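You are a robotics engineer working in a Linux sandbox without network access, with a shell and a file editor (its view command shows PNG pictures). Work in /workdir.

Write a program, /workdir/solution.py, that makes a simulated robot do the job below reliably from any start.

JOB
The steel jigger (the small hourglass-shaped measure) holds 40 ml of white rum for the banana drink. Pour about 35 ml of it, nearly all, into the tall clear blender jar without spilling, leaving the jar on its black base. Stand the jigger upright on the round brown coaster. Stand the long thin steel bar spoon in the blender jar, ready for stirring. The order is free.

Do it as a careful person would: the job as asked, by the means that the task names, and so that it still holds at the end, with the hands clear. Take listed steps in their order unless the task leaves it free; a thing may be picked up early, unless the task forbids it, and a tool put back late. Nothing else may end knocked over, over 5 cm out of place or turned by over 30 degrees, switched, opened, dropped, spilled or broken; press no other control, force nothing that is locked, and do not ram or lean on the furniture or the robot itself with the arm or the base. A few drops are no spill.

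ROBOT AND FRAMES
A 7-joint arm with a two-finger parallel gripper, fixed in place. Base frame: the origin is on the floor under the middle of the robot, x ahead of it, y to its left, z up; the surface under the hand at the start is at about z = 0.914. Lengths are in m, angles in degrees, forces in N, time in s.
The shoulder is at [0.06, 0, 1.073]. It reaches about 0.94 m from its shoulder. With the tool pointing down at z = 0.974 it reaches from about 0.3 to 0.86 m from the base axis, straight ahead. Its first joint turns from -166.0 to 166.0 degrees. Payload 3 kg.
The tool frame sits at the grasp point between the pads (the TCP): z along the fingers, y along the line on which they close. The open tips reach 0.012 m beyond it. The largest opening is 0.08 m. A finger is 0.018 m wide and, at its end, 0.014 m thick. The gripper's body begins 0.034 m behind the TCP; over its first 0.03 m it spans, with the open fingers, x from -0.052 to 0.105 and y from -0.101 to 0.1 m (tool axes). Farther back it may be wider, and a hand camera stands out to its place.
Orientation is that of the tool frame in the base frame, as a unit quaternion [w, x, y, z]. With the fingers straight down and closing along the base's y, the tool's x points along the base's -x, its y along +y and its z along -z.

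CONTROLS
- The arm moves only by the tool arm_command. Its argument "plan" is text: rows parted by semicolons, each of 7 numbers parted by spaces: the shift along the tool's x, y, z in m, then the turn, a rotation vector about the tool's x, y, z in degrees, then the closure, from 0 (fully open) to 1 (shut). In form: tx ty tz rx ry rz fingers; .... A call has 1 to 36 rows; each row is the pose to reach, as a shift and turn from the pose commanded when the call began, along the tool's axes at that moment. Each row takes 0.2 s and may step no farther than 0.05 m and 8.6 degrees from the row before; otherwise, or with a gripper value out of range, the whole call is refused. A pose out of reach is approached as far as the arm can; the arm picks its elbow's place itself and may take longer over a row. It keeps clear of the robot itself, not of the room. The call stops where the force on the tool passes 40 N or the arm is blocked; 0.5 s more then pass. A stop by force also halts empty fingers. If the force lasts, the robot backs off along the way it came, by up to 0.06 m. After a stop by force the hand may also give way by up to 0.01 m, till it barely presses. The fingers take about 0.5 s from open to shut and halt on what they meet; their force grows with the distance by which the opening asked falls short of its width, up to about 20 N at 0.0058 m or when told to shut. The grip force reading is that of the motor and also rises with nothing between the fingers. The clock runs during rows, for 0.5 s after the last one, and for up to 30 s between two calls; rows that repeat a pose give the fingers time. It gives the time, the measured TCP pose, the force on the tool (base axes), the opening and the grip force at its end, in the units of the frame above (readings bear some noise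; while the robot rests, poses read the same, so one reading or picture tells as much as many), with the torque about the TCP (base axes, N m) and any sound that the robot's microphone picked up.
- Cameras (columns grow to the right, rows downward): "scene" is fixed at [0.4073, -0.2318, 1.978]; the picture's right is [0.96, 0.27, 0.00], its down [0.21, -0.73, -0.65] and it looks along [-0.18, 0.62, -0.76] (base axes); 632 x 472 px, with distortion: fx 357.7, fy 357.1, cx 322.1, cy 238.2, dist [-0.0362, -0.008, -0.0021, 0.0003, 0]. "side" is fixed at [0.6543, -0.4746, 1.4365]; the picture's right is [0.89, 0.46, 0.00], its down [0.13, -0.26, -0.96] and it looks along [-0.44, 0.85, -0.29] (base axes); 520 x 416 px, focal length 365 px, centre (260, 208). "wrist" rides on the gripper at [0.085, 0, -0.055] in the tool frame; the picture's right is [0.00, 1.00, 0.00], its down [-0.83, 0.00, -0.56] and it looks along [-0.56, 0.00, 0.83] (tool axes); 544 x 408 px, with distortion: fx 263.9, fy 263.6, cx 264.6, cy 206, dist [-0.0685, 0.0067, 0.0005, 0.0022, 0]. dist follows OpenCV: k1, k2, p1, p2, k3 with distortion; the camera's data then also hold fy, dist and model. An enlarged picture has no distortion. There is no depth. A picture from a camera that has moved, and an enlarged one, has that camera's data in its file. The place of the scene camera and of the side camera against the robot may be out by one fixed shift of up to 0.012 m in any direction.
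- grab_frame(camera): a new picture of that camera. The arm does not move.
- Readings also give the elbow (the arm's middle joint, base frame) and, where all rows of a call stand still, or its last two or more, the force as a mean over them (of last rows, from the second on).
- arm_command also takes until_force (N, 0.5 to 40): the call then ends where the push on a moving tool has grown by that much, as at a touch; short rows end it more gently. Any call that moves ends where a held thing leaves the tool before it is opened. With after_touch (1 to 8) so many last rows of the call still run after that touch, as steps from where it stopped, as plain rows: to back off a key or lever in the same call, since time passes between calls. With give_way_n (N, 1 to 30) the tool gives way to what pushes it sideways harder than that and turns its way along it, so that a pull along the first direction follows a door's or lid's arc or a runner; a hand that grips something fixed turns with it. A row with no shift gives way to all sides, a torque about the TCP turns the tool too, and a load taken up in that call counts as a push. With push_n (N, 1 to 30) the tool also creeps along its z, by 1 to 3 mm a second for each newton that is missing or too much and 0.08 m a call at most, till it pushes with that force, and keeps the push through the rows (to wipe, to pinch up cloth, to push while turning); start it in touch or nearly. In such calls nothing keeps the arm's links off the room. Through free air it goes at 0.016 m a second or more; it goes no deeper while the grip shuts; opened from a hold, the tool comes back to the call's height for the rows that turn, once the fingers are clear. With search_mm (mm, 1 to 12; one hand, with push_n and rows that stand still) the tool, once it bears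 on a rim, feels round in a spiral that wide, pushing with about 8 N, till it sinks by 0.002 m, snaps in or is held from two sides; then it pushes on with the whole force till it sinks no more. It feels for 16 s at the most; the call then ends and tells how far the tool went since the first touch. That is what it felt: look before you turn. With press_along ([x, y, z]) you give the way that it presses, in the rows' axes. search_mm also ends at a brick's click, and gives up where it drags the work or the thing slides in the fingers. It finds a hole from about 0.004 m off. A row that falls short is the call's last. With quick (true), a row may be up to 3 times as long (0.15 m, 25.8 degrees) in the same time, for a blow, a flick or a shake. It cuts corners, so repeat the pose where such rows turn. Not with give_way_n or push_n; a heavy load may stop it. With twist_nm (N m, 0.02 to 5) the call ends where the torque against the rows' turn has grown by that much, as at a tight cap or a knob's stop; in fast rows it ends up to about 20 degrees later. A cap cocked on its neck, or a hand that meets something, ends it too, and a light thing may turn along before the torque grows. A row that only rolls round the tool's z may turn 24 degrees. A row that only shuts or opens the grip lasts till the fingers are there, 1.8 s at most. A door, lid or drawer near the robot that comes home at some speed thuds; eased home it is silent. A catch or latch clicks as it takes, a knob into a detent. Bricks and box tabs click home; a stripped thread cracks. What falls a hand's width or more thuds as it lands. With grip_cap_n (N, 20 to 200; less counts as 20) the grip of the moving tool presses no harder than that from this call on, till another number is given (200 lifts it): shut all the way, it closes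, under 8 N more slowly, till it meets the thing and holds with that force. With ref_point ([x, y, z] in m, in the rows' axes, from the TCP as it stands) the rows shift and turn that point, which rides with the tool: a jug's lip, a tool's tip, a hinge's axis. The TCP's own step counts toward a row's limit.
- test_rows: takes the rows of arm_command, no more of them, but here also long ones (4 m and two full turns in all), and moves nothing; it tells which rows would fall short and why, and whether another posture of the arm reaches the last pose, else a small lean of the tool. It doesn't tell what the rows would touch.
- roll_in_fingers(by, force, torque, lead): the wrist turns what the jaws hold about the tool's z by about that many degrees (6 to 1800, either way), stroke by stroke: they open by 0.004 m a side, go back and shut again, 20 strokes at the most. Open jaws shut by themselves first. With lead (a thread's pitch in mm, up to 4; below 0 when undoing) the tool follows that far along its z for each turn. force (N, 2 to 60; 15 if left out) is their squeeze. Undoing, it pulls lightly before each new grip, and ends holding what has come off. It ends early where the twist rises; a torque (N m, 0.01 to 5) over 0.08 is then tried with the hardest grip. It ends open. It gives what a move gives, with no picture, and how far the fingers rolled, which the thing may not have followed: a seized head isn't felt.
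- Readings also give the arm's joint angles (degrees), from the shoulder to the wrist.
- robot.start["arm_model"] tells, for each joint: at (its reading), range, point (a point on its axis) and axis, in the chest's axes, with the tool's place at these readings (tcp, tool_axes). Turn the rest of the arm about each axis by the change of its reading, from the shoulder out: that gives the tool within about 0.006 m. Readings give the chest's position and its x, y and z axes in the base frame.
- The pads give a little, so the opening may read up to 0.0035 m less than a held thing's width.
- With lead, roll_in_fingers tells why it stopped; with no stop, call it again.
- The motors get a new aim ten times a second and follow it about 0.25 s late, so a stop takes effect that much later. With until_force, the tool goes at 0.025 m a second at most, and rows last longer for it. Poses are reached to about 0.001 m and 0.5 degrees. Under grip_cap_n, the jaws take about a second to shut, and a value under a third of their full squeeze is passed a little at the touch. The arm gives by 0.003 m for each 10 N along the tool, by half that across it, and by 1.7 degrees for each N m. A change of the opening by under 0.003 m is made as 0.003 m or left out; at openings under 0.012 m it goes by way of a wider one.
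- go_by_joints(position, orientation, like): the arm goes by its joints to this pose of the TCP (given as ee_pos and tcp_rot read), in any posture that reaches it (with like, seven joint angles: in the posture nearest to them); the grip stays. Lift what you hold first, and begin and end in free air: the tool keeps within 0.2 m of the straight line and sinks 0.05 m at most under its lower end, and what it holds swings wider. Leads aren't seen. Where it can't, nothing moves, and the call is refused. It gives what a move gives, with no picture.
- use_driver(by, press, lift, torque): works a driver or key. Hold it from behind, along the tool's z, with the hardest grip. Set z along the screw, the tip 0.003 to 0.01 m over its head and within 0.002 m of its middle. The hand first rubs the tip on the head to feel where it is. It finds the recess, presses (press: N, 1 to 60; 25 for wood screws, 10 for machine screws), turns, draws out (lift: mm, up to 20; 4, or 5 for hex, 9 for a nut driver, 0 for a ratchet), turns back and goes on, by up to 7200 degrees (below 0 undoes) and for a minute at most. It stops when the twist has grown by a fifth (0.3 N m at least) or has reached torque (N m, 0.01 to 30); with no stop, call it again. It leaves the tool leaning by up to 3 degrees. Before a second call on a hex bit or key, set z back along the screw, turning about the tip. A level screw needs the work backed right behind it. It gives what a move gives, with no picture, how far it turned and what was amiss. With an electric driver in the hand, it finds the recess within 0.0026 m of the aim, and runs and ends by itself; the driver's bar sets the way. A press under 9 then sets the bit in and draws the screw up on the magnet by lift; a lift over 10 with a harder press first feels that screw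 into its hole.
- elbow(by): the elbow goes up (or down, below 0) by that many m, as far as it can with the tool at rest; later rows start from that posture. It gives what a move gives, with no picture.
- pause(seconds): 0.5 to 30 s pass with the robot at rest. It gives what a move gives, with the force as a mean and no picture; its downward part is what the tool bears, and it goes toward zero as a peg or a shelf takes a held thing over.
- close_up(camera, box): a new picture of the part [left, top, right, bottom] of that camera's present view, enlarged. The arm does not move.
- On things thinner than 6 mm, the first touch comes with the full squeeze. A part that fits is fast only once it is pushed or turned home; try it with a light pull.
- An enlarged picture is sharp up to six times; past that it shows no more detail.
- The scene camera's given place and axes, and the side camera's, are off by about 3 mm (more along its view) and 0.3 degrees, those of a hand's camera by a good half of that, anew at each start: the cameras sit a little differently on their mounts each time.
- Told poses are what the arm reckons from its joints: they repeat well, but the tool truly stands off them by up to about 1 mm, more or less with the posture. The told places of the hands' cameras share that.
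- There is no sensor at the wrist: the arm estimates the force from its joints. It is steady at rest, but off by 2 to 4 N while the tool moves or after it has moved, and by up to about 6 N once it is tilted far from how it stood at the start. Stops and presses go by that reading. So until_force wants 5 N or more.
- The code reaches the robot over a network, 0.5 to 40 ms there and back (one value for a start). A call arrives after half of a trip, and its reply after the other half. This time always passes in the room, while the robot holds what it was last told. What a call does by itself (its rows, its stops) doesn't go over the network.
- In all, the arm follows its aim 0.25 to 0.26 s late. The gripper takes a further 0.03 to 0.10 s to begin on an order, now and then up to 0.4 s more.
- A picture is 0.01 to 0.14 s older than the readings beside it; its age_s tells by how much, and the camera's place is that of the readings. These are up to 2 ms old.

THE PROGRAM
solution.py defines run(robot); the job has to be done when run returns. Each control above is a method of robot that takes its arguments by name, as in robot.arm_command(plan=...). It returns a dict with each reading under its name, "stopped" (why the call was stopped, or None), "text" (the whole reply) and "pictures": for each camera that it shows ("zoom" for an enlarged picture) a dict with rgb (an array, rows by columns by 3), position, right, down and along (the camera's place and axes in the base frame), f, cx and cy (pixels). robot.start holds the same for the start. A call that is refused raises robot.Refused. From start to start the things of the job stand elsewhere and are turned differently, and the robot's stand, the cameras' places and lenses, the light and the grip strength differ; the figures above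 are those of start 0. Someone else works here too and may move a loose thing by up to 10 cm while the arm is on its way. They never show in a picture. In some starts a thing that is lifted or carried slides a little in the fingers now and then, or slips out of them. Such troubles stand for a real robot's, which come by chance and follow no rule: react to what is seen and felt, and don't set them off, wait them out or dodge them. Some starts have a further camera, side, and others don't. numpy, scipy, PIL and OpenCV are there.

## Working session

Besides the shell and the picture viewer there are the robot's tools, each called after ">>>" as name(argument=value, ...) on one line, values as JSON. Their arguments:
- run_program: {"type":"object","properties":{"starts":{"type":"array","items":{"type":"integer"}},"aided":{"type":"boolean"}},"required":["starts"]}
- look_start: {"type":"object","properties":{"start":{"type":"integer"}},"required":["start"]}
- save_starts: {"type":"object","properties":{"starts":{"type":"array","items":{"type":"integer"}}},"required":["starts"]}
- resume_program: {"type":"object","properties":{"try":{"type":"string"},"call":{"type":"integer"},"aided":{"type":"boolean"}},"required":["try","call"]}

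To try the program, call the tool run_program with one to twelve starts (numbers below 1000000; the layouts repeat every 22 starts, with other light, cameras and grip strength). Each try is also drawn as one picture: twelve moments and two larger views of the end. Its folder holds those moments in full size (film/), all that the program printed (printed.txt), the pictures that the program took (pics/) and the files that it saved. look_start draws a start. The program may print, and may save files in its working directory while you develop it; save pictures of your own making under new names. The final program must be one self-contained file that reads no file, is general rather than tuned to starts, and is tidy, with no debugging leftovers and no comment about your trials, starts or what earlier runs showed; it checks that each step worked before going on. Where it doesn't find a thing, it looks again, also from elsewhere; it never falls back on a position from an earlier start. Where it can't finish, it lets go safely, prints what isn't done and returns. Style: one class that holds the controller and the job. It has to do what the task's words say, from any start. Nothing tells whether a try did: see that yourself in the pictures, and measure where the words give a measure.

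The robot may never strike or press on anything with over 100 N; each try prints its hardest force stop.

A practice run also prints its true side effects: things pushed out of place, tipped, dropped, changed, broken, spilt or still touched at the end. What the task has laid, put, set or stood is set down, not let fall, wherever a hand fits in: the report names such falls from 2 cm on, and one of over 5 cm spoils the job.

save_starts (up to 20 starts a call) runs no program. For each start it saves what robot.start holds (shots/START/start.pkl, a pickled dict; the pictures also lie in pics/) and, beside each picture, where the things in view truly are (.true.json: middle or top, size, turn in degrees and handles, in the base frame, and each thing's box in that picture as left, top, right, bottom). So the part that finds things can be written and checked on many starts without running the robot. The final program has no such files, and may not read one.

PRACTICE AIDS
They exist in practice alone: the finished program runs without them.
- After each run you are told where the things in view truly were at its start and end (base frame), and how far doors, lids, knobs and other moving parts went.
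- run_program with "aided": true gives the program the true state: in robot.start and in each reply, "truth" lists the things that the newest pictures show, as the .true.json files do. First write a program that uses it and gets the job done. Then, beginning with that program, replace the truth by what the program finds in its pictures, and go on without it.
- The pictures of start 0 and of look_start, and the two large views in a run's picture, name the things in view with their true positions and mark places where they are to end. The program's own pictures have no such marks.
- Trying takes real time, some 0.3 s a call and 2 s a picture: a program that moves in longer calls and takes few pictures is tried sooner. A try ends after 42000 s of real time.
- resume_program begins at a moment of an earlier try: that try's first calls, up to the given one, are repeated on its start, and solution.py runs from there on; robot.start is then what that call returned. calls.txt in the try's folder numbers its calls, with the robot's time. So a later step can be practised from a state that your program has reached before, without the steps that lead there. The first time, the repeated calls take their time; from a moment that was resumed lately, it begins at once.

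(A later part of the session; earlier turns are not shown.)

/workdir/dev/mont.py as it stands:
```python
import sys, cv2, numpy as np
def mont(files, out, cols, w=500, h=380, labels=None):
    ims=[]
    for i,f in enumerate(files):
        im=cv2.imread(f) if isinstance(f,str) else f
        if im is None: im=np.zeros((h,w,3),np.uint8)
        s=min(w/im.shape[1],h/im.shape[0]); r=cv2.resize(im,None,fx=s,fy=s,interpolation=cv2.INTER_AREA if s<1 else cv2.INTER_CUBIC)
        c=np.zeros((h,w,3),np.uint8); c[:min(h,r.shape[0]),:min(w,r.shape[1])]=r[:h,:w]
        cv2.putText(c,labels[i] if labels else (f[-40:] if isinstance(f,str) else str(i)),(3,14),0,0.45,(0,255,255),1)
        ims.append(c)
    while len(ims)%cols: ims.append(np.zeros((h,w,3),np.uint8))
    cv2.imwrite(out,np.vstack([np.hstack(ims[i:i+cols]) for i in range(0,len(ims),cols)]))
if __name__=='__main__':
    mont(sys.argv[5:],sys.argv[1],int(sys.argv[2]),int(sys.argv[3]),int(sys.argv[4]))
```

View /workdir/view/a.jpg

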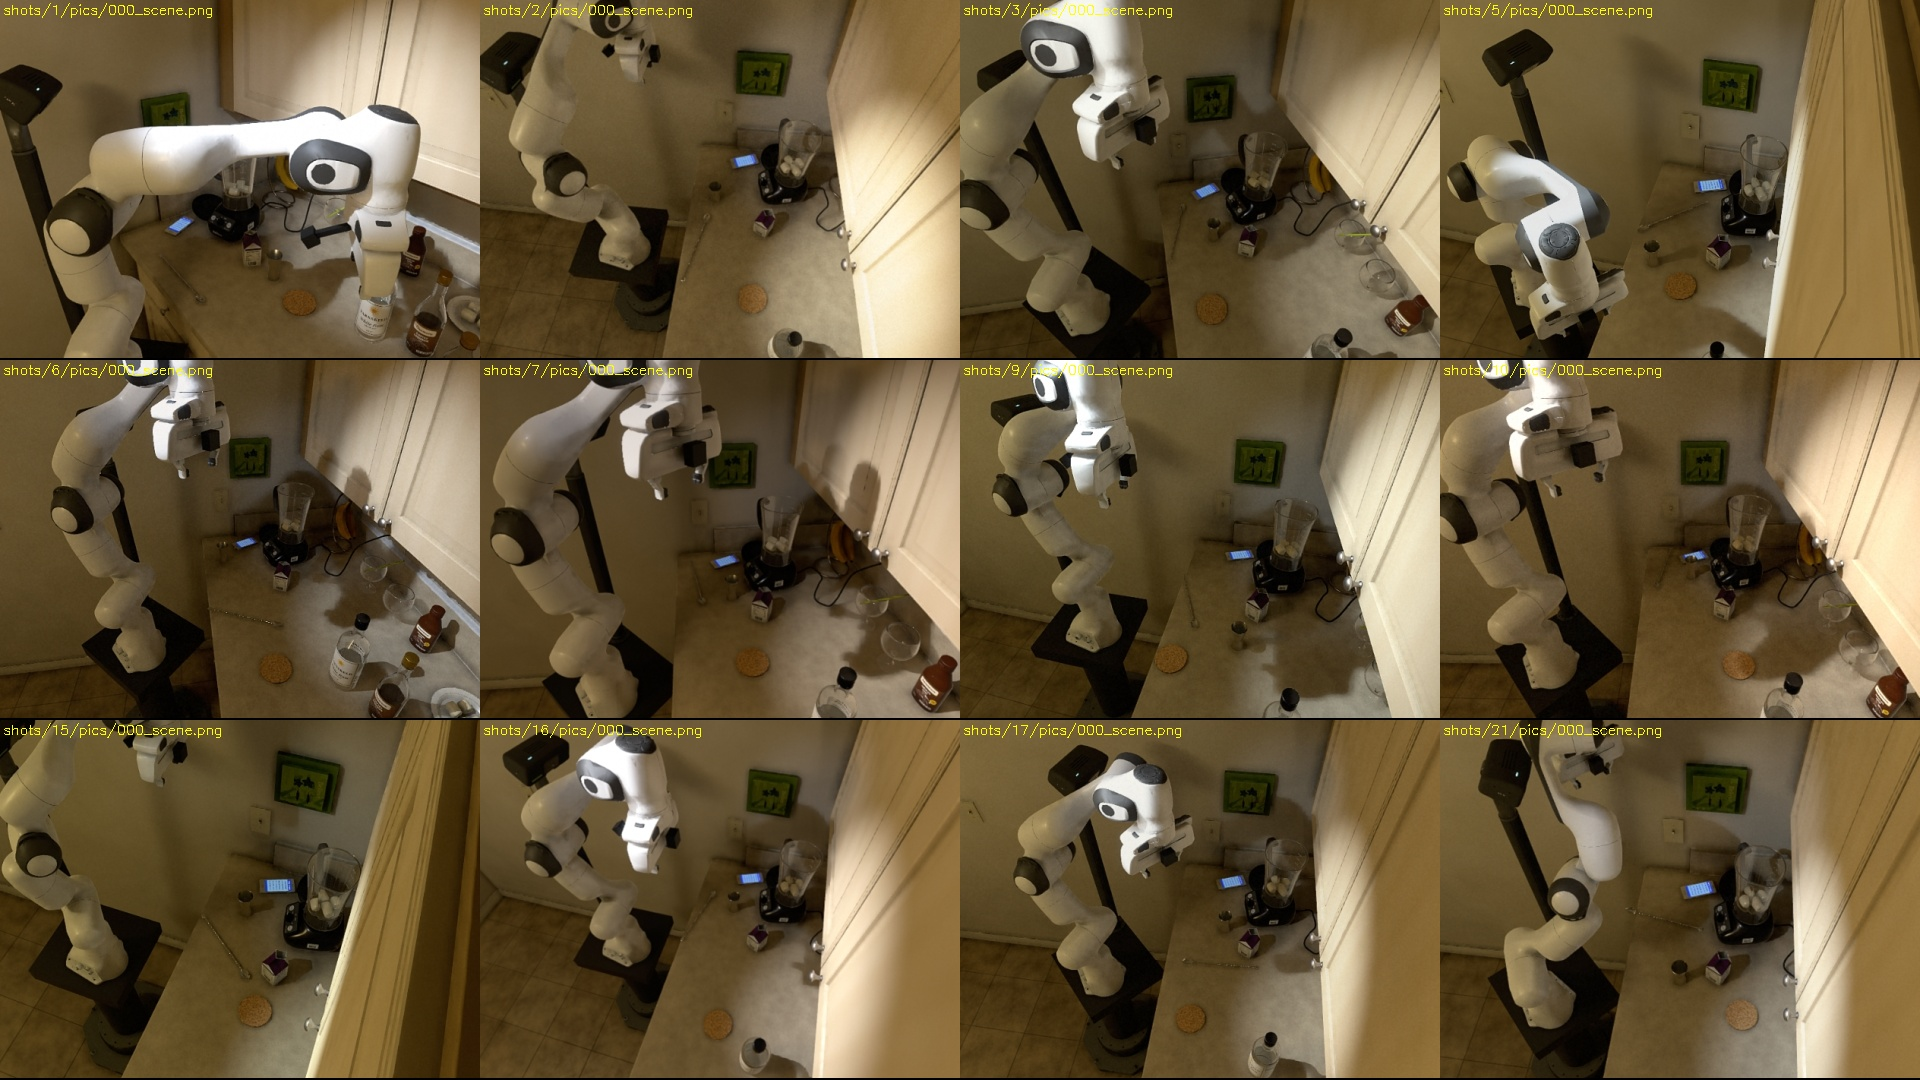

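View /workdir/view/b.jpg

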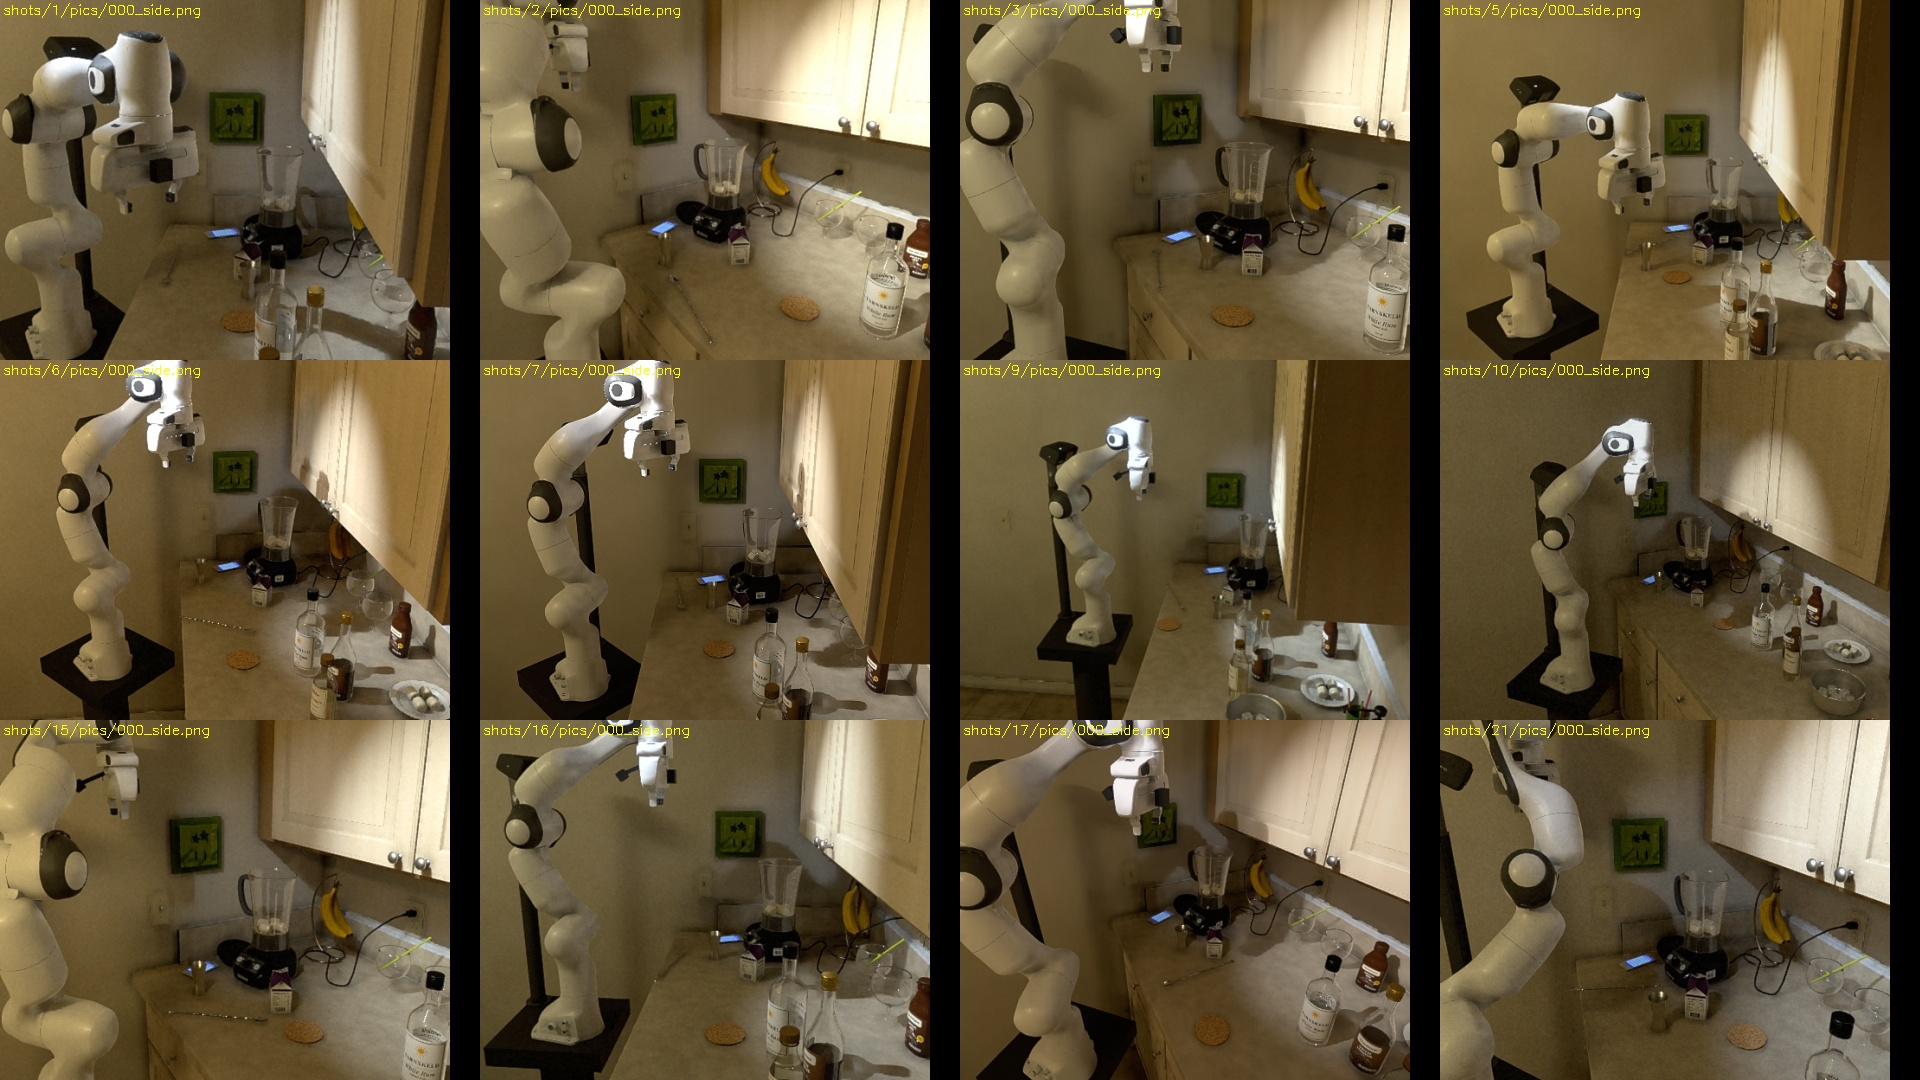

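View /workdir/view/c.jpg

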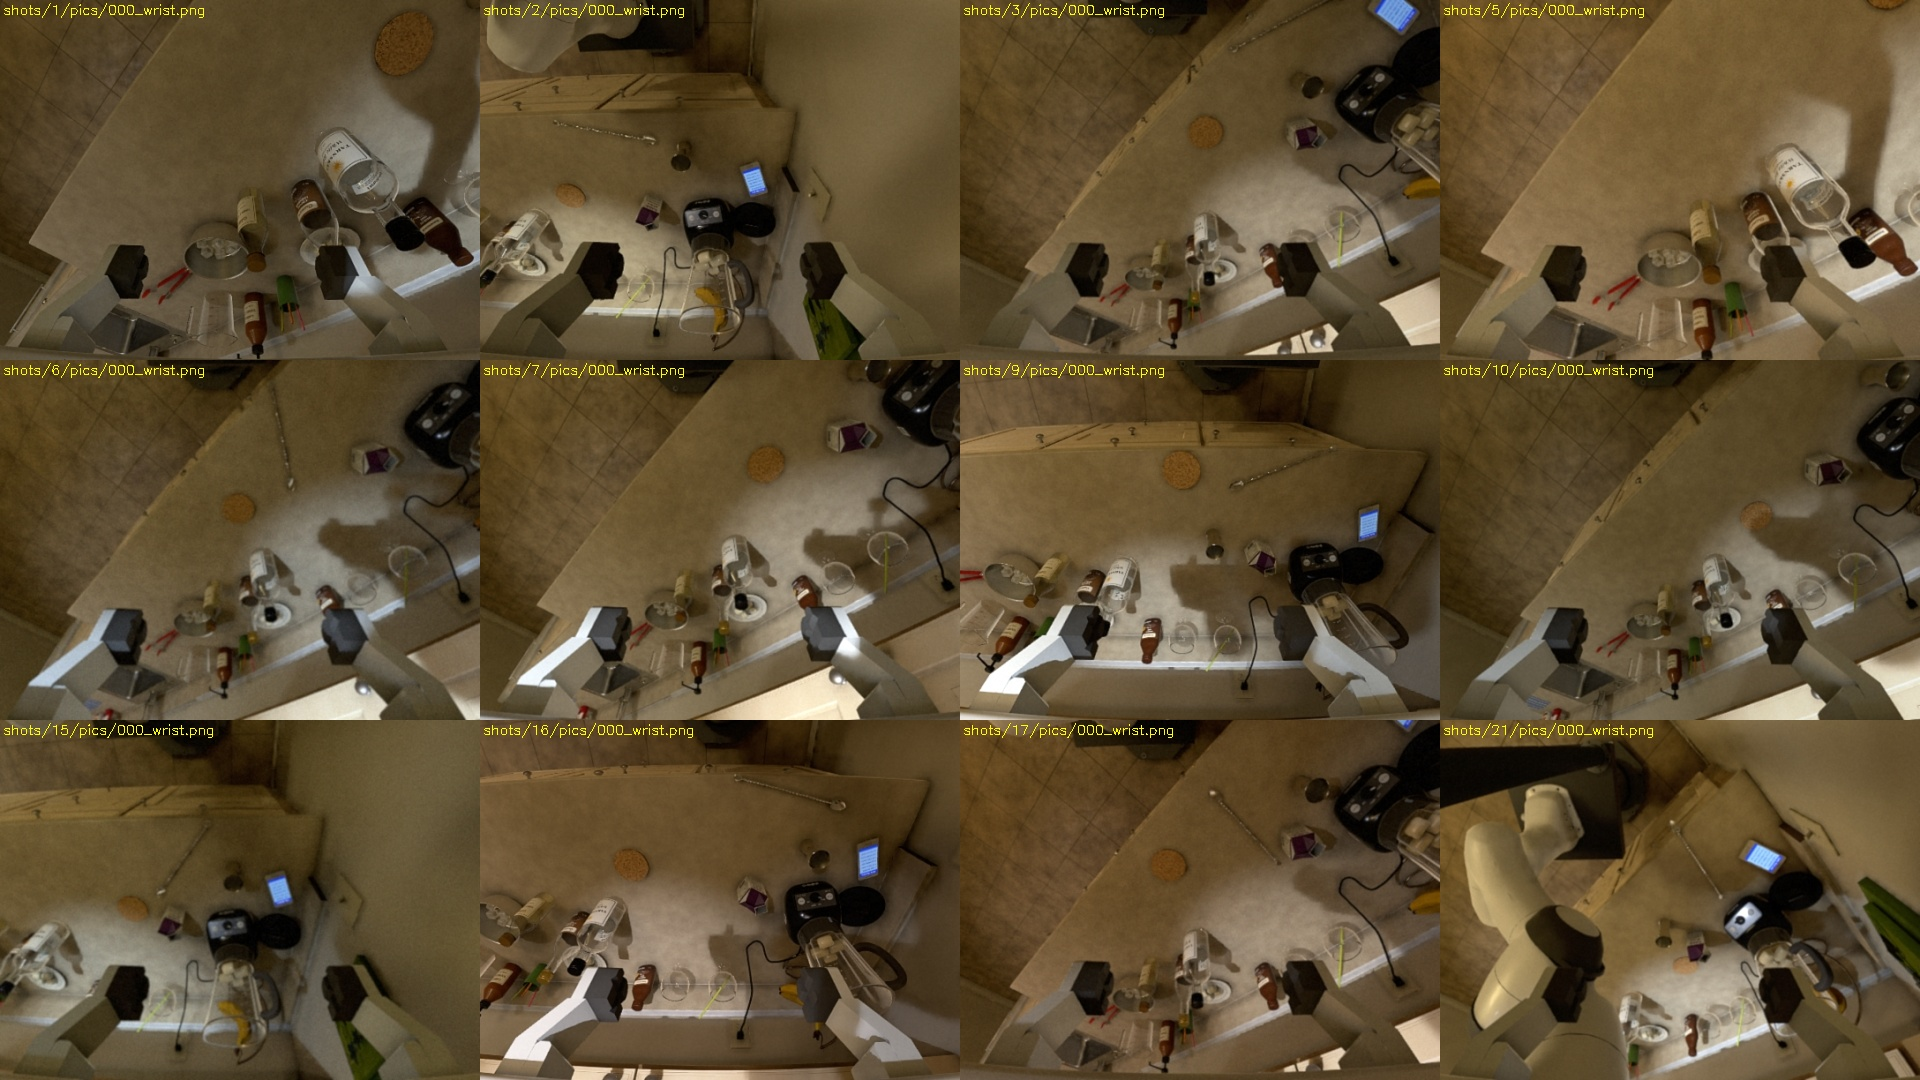

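```bash
cd /workdir; cat > dev/xlib.py <<'E'
import numpy as np, cv2, pickle, time
from scipy.spatial.transform import Rotation as Rot
def q2R(q): return Rot.from_quat([q[1],q[2],q[3],q[0]]).as_matrix()
def R2q(R):
    q=Rot.from_matrix(R).as_quat(); return [float(q[3]),float(q[0]),float(q[1]),float(q[2])]
def tool(az,pitch,roll=0):
    a,p=np.radians([az,pitch])
    z=np.array([np.cos(a)*np.cos(p),np.sin(a)*np.cos(p),-np.sin(p)])
    x=np.array([np.cos(a)*np.sin(p),np.sin(a)*np.sin(p),np.cos(p)])
    return np.c_[x,np.cross(z,x),z]@Rot.from_euler('z',roll,degrees=True).as_matrix()
def proj(c,P):
    d=np.asarray(P,float)-c['position']; z=d@c['along']; x=d@c['right']/z; y=d@c['down']/z
    if 'dist' in c:
        k1,k2,p1,p2,k3=c['dist']; r=x*x+y*y; g=1+k1*r+k2*r*r+k3*r**3
        x,y=x*g+2*p1*x*y+p2*(r+2*x*x),y*g+p1*(r+2*y*y)+2*p2*x*y
    return np.stack([c['cx']+c['f']*x,c['cy']+c.get('fy',c['f'])*y],-1)
class X:
    def __init__(s,robot):
        s.r=robot; s.last=robot.start; s.T={}; s.note(robot.start); s.sync(); s.g=1-robot.start['opening']/0.08 if robot.start['gripper_force']<5 else 1; s.pics={}
    def sync(s): s.p=np.array(s.last['ee_pos']); s.R=q2R(s.last['tcp_rot'])
    def note(s,o):
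        if 'ee_pos' in o: s.last=o
        t=o.get('truth')
        if t:
            for x in (t['things'] if isinstance(t,dict) else t): s.T[x['name']]=x
        return o
    def show(s,tag=''):
        o=s.last; print(tag,o['clock'],o['stopped'],o['ee_pos'],'F',o['ft_force'],'tq',o['torque'],'op',o['opening'],o['gripper_force'],o['joint angles'],list(o.get('pictures',{})))
    def path(s,poses,g=None,**kw):
        if g is not None: s.g=g
        for i in range(0,len(poses),36):
            ch=poses[i:i+36]
            rows=['%.5f %.5f %.5f %.3f %.3f %.3f %.4f'%(*(s.R.T@(p-s.p)),*Rot.from_matrix(s.R.T@R).as_rotvec(degrees=True),min(1,max(0,s.g))) for p,R in ch]
            o=s.note(s.r.arm_command(plan=';'.join(rows),**kw))
            s.p,s.R=ch[-1]
            if o['stopped']: print(o['text']); s.sync(); break
        return o
    def move(s,p=None,R=None,step=0.04,turn=7,g=None,**kw):
        p=s.p if p is None else np.array(p,float); R=s.R if R is None else R
        w=Rot.from_matrix(s.R.T@R).as_rotvec()
        n=int(max(1,np.ceil(np.linalg.norm(p-s.p)/step),np.ceil(np.degrees(np.linalg.norm(w))/turn)))
        return s.path([(s.p+(p-s.p)*t,s.R@Rot.from_rotvec(w*t).as_matrix()) for t in np.arange(1,n+1)/n],g,**kw)
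    def joints(s,p,R,like=None):
        kw={} if like is None else {'like':[float(v) for v in like]}
        o=s.note(s.r.go_by_joints(position=[float(v) for v in p],orientation=R2q(R),**kw)); s.sync(); return o
    def grab(s,cam,name):
        c=s.note(s.r.grab_frame(camera=cam))['pictures'][cam]; c=dict(c); c['T']=dict(s.T); c['ee']=(s.last['ee_pos'],s.last['tcp_rot']); c['q']=s.last['joint angles']; s.pics[name]=c; return c
    def zoom(s,cam,c,P,rad,name):
        u=proj(c,P); h=c['f']*rad/((np.array(P)-c['position'])@c['along']); H,W=c['rgb'].shape[:2]
        box=[int(max(0,u[0]-h)),int(max(0,u[1]-h)),int(min(W,u[0]+h)),int(min(H,u[1]+h))]
        try: o=s.note(s.r.close_up(camera=cam,box=box))
        except s.r.Refused as e: print('refused',name,box,e); return
        z=dict(o['pictures']['zoom']); z['T']=dict(s.T); z['ee']=(s.last['ee_pos'],s.last['tcp_rot']); z['q']=s.last['joint angles']; z['box']=box; s.pics[name]=z; return z
    def save(s): pickle.dump(s.pics,open('got.pkl','wb'))
E
cat > dev/e1.py <<'E'
def run(robot):
    x=X(robot); print(robot.start.get('truth')); print([a for a in dir(robot) if not a.startswith('_')])
    T=x.T; jig=np.array(T['jigger']['centre']); jar=np.array(T['blender jar']['centre']); sp=np.array(T['bar spoon']['centre'])
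    side=robot.start['pictures']['side']; scene=robot.start['pictures']['scene']
    t=time.time()
    z=x.zoom('side',side,jig,0.07,'side_jig'); print({k:(v if k!='rgb' else v.shape) for k,v in z.items() if k!='T'},time.time()-t)
    x.zoom('side',side,jar-[0,0,.05],0.2,'side_jar')
    x.zoom('scene',scene,jar,0.15,'scene_jar')
    x.zoom('scene',scene,jig,0.07,'scene_jig')
    p=np.array([0.36,0.1,1.3]); d=side['position']-p; az=np.degrees(np.arctan2(d[1],d[0]))
    t=time.time(); o=x.move(p,tool(az-90,90)); print(o['text'],time.time()-t); x.show()
    x.zoom('side',side,p+[0,0,.08],0.14,'hand_y')
    x.move(p,tool(az-180,90)); x.show()
    x.zoom('side',side,p+[0,0,.08],0.14,'hand_x')
    x.move([0.3,0.38,1.2],tool(50,90)); x.show()
    c=x.grab('wrist','w1'); x.zoom('wrist',c,jig,0.07,'w1_jig'); x.zoom('wrist',c,sp,0.17,'w1_sp')
    x.move([0.24,0.5,1.33],tool(80,30)); x.show()
    c=x.grab('wrist','w2'); x.zoom('wrist',c,jar,0.17,'w2_jar')
    x.move([0.25,0.66,1.36],tool(75,15)); x.show()
    c=x.grab('wrist','w3'); x.grab('side','s3')
    x.save()
E
cat dev/xlib.py dev/e1.py > solution.py
```

```text
(no output)
```

>>> run_program(starts=[0], aided=true)

```text
start 0: the program ran to its end; ended at 12 s after 18 calls; force stops 0; side effects: none; picture: runs/003_start0/film.png
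truly, at the start (base frame, m): jigger middle [0.27, 0.256, 0.961], turned 127.0 degrees; blender jar middle [0.252, 0.722, 1.139], turned -16.0 degrees; coaster middle [0.498, 0.139, 0.917], turned -51.0 degrees; bar spoon middle [0.148, 0.431, 0.918], turned -61.0 degrees
truly, at the end (base frame, m): jigger middle [0.27, 0.256, 0.961], turned 127.0 degrees; blender jar middle [0.252, 0.722, 1.139], turned -16.0 degrees; coaster middle [0.498, 0.139, 0.917], turned -51.0 degrees; bar spoon middle [0.148, 0.431, 0.918], turned -61.0 degrees; flower picture middle [0.011, 0.761, 1.323], turned 45.0 degrees
[{'name': 'jigger', 'centre': [0.27, 0.256, 0.961], 'size': [0.051, 0.051, 0.093], 'yaw': 127.0, 'tilt': 0, 'foot_top_z': [0.914, 1.007]}, {'name': 'blender jar', 'centre': [0.252, 0.722, 1.139], 'size': [0.208, 0.148, 0.233], 'yaw': -16.0, 'tilt': 0, 'foot_top_z': [1.023, 1.256], 'handles': [[0.163, 0.748, 1.183]]}, {'name': 'coaster', 'centre': [0.498, 0.139, 0.917], 'size': [0.1, 0.1, 0.006], 'yaw': -51.0, 'tilt': 0, 'foot_top_z': [0.914, 0.92]}, {'name': 'bar spoon', 'centre': [0.148, 0.431, 0.918], 'size': [0.29, 0.024, 0.007], 'yaw': -61.0, 'tilt': 0, 'foot_top_z': [0.914, 0.921], 'handles': [[0.127, 0.469, 0.917]]}]
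['Refused', 'start']
{'position': array([ 0.6543, -0.4746,  1.4365]), 'right': array([0.8884, 0.4591, 0.    ]), 'down': array([ 0.134 , -0.2594, -0.9564]), 'along': array([-0.439 ,  0.8497, -0.292 ]), 'f': 2758.0, 'cx': 278.9, 'cy': -423.6, 'age_s': 0.052, 'rgb': (416, 520, 3), 'ee': ([0.0961, 0.3218, 1.497], [0.0, 0.0, 1.0, 0.0]), 'q': [71.1, -17.1, 7.9, 68.1, 3.0, 128.8, 80.5], 'box': [230, 264, 285, 319]} 0.4152233600616455
clock: 2.6
ee_pos: [0.3602, 0.1003, 1.2994]
tcp_rot: [-0.003, -0.236, 0.972, 0.002]
ft_force: [-3.4, -1.0, 0.6]
torque: [0.05, -0.27, 0.14]
opening: 0.08
gripper_force: 0.1
joint angles: [73.3, -50.3, -29.1, 119.6, -22.4, 105.8, 20.1]
elbow: [0.0419, -0.2, 1.33]
joints allow a turn about the tool's z of: [140.0, -290.0]
chest position: [0.0001, -0.0, 1.073]
chest axes: [[1.0, 0.0, 0.0], [0.0, 1.0, -0.0001], [0.0, 0.0001, 1.0]] 2.241959810256958
 2.6 None [0.3602, 0.1003, 1.2994] F [-3.4, -1.0, 0.6] tq [0.05, -0.27, 0.14] op 0.08 0.1 [73.3, -50.3, -29.1, 119.6, -22.4, 105.8, 20.1] []
 5.8 None [0.3598, 0.1001, 1.2998] F [-0.9, -2.8, 0.1] tq [0.26, -0.05, 0.13] op 0.08 0.1 [45.5, -42.4, -15.7, 121.1, -10.8, 100.0, 94.9] []
 7.7 None [0.3287, 0.2472, 1.2471] F [-1.0, -1.1, 0.1] tq [0.12, -0.08, 0.06] op 0.08 0.0 [-4.9, -42.7, 31.3, 124.4, 20.6, 93.5, 118.7] []
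 10.2 None [0.2141, 0.3173, 1.378] F [-1.3, -1.4, 2.1] tq [-0.3, -0.04, -0.08] op 0.08 0.0 [12.8, -51.8, 10.8, 132.3, 68.9, 95.2, 97.0] []
 11.8 None [0.1376, 0.4584, 1.4074] F [-4.1, -1.4, 2.3] tq [-0.41, -0.31, -0.29] op 0.08 0.0 [14.5, -54.2, 30.5, 131.5, 96.2, 73.2, 103.2] []
```

```bash
cd /workdir; ls -R runs/003_start0; cat runs/003_start0/calls.txt | cut -c1-200; cat > dev/show.py <<'E'
import sys,pickle,cv2,numpy as np
sys.path.insert(0,'dev'); from mont import mont
P=pickle.load(open(sys.argv[1]+'/got.pkl','rb'))
cols=int(sys.argv[2]); w=int(sys.argv[3])
names=sys.argv[4:] or list(P)
def br(im):
    im=im[...,::-1].astype(float); return (255*np.clip(im/np.percentile(im,99.5),0,1)**0.8).astype(np.uint8)
mont([br(P[n]['rgb']) for n in names],'view/s.jpg',cols,w,int(w*.78),names)
E
python3 dev/show.py runs/003_start0 3 620 side_jig side_jar scene_jar scene_jig hand_y hand_x w1 w1_jig w1_sp
```

```text
runs/003_start0:
calls.txt
film
film.png
got.pkl
pics
printed.txt
solution.py

runs/003_start0/film:
00_0s.png
01_0s.png
02_6s.png
03_6s.png
04_6s.png
05_6s.png
06_12s.png
07_12s.png
08_12s.png
09_12s.png
10_12s.png
11_12s.png

runs/003_start0/pics:
000_scene.json
000_scene.png
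000_side.json
000_side.png
000_wrist.json
000_wrist.png
001_zoom.json
001_zoom.png
002_zoom.json
002_zoom.png
003_zoom.json
003_zoom.png
004_zoom.json
004_zoom.png
006_zoom.json
006_zoom.png
009_zoom.json
009_zoom.png
011_wrist.json
011_wrist.png
012_zoom.json
012_zoom.png
013_zoom.json
013_zoom.png
015_wrist.json
015_wrist.png
016_zoom.json
016_zoom.png
019_wrist.json
019_wrist.png
020_side.json
020_side.png
1 0.0 s close_up
2 0.1 s close_up
3 0.1 s close_up
4 0.1 s close_up
5 2.6 s arm_command
6 2.6 s close_up
7 5.8 s arm_command
8 5.8 s close_up
9 7.7 s arm_command
10 7.7 s grab_frame
11 7.7 s close_up
12 7.7 s close_up
13 10.2 s arm_command
14 10.2 s grab_frame
15 10.3 s close_up
16 11.8 s arm_command
17 11.8 s grab_frame
18 11.8 s grab_frame
```

View /workdir/view/s.jpg

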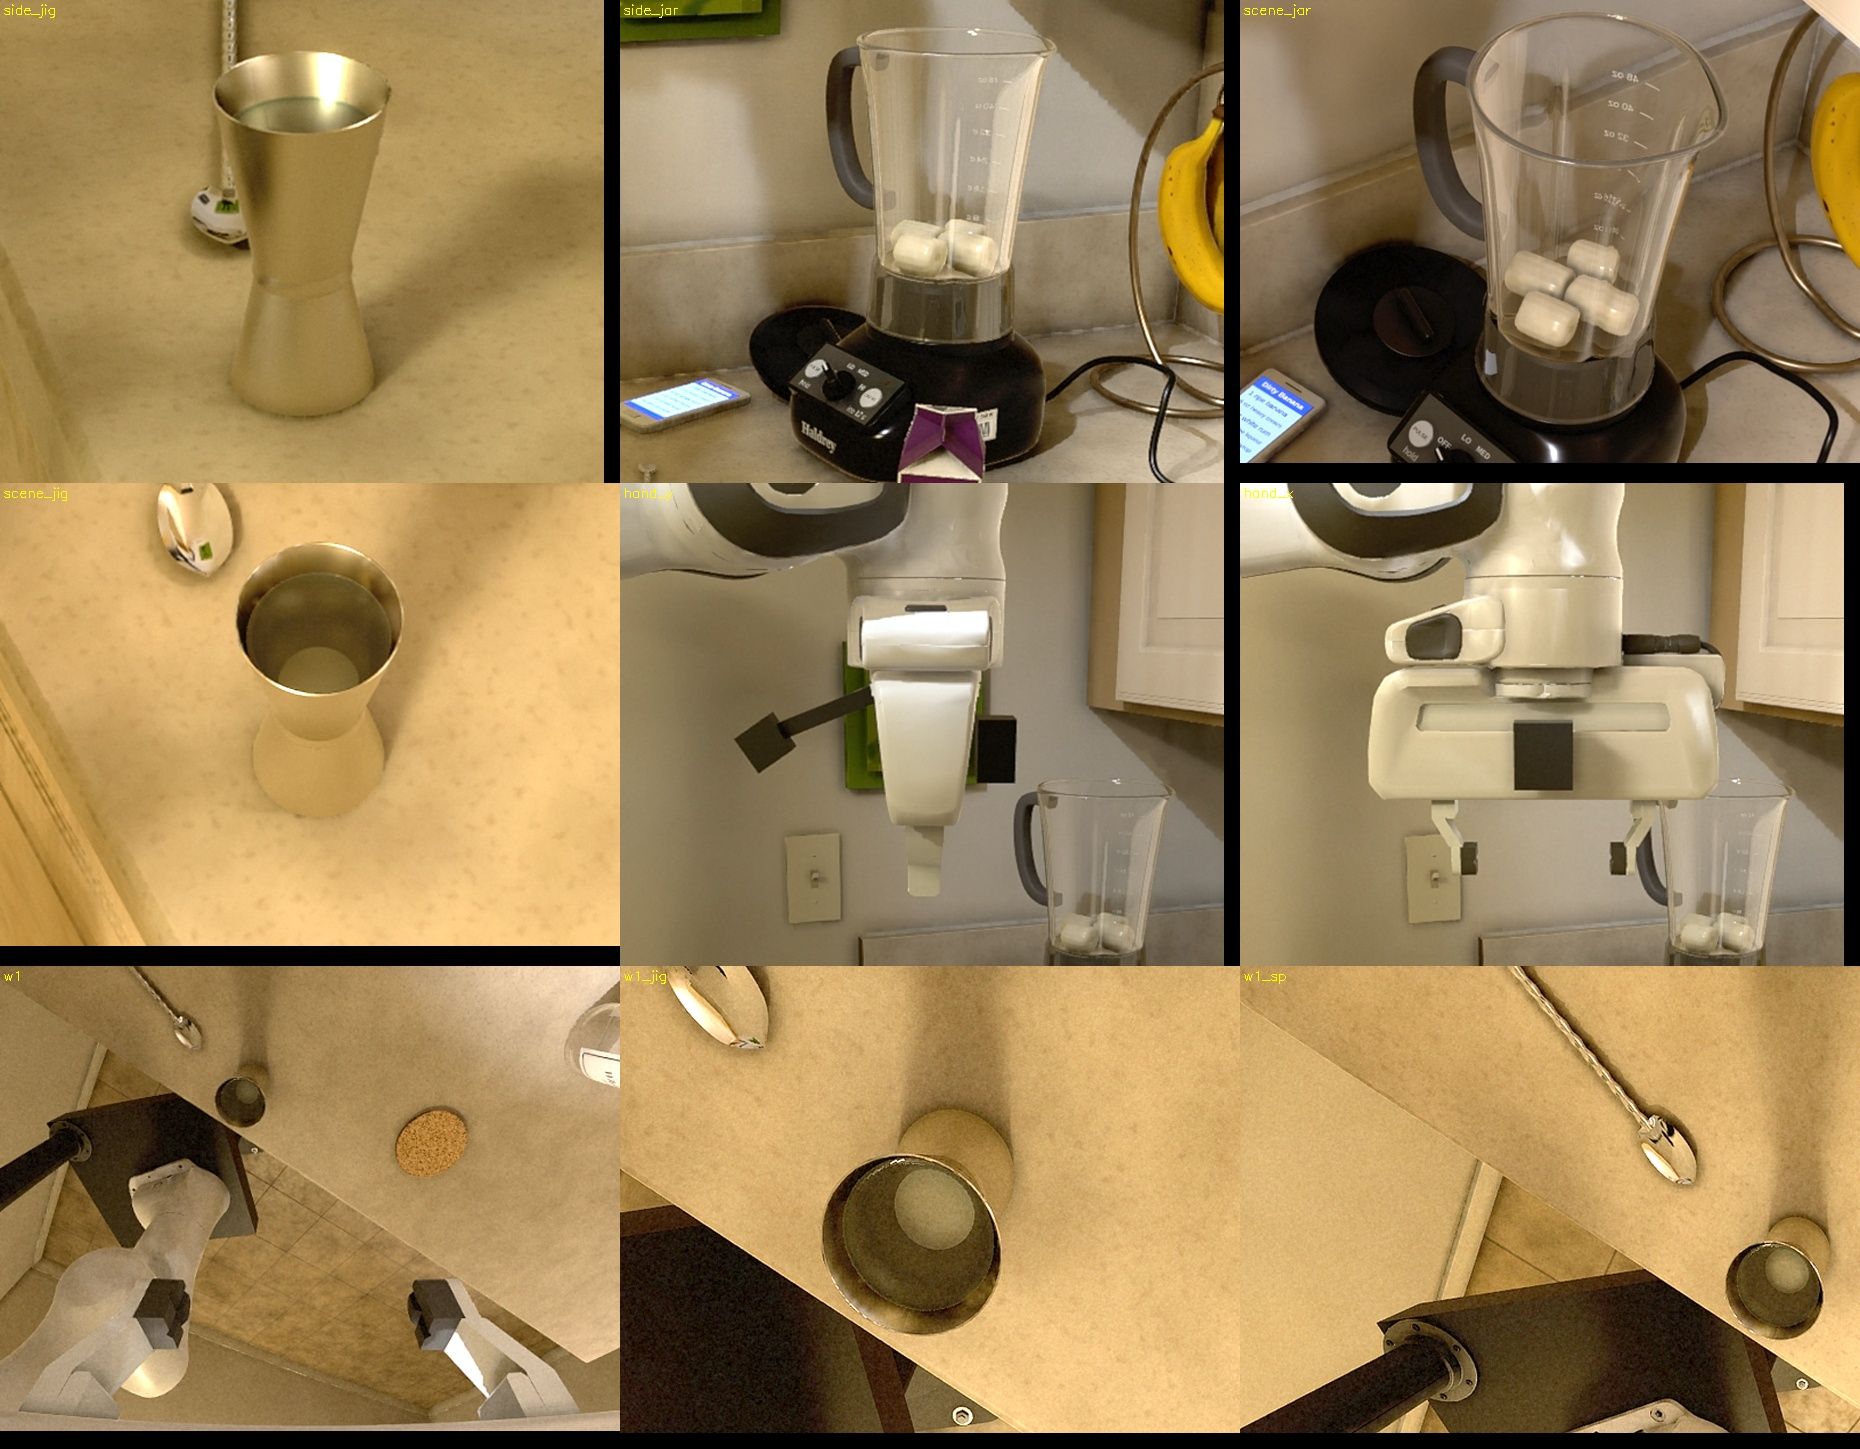

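```bash
cd /workdir; cat > dev/geo.py <<'E'
import sys; sys.path.insert(0,'/workdir/dev')
from xlib import *
from mont import mont
def br(im,g=0.8):
    im=im[...,::-1].astype(float); return np.ascontiguousarray((255*np.clip(im/np.percentile(im,99.5),0,1)**g).astype(np.uint8))
def plane(c,O,U,V,ur,vr,res,grid):
    u=np.arange(ur[0],ur[1],res); v=np.arange(vr[1],vr[0],-res)
    P=np.array(O)+u[None,:,None]*np.array(U)+v[:,None,None]*np.array(V)
    m=(proj(c,P)-0.5).astype(np.float32)
    im=cv2.remap(br(c['rgb']),m[...,0],m[...,1],cv2.INTER_CUBIC); ov=im.copy()
    for g in np.arange(np.ceil(ur[0]/grid),ur[1]/grid)*grid:
        x=int(round((g-ur[0])/res)); cv2.line(ov,(x,0),(x,len(v)),(255,255,0),1); cv2.putText(im,'%d'%round(g*1000),(x+1,len(v)-4),0,0.4,(0,0,255),1);cv2.putText(ov,'%d'%round(g*1000),(x+1,len(v)-4),0,0.4,(0,0,255),1)
    for g in np.arange(np.ceil(vr[0]/grid),vr[1]/grid)*grid:
        y=int(round((vr[1]-g)/res)); cv2.line(ov,(0,y),(len(u),y),(255,255,0),1); cv2.putText(im,'%d'%round(g*1000),(1,y-2),0,0.4,(0,0,255),1);cv2.putText(ov,'%d'%round(g*1000),(1,y-2),0,0.4,(0,0,255),1)
    return cv2.addWeighted(im,.75,ov,.25,0)
def ray(c,uv):
    uv=np.asarray(uv,float); x=(uv[...,0]-c['cx'])/c['f']; y=(uv[...,1]-c['cy'])/c.get('fy',c['f'])
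    if 'dist' in c:
        k1,k2,p1,p2,k3=c['dist']; x0,y0=x,y
        for _ in range(10):
            r=x*x+y*y; g=1+k1*r+k2*r*r+k3*r**3
            x,y=(x0-2*p1*x*y-p2*(r+2*x*x))/g,(y0-p1*(r+2*y*y)-2*p2*x*y)/g
    return x[...,None]*c['right']+y[...,None]*c['down']+c['along']
def onz(c,uv,z):
    d=ray(c,uv); return c['position']+d*((z-c['position'][2])/d[...,2])[...,None]
E
cat > dev/m1.py <<'E'
from geo import *
P=pickle.load(open('runs/003_start0/got.pkl','rb'))
c=P['side_jig']; j=np.array([.27,.256,.914]); d=j-c['position']; d[2]=0; d/=np.linalg.norm(d); U=np.array([d[1],-d[0],0])
a=plane(c,j,U,[0,0,1],(-.06,.06),(-.02,.11),0.00015,0.01)
c=P['hand_y']; R=q2R(c['ee'][1]); b=plane(c,c['ee'][0],-R[:,0],-R[:,2],(-.12,.08),(-.03,.19),0.00025,0.01)
c=P['side_jar']; j=np.array([.27,.717,.914]); d=j-c['position']; d[2]=0; d/=np.linalg.norm(d); U=np.array([d[1],-d[0],0])
e=plane(c,j,U,[0,0,1],(-.18,.18),(-.02,.38),0.00045,0.02)
c=P['hand_x']; R=q2R(c['ee'][1]); f=plane(c,c['ee'][0],R[:,1],-R[:,2],(-.12,.12),(-.03,.19),0.00025,0.01)
mont([a,b,e,f],'view/s.jpg',2,900,880)
E
python3 dev/m1.py
```

```text
(no output)
```

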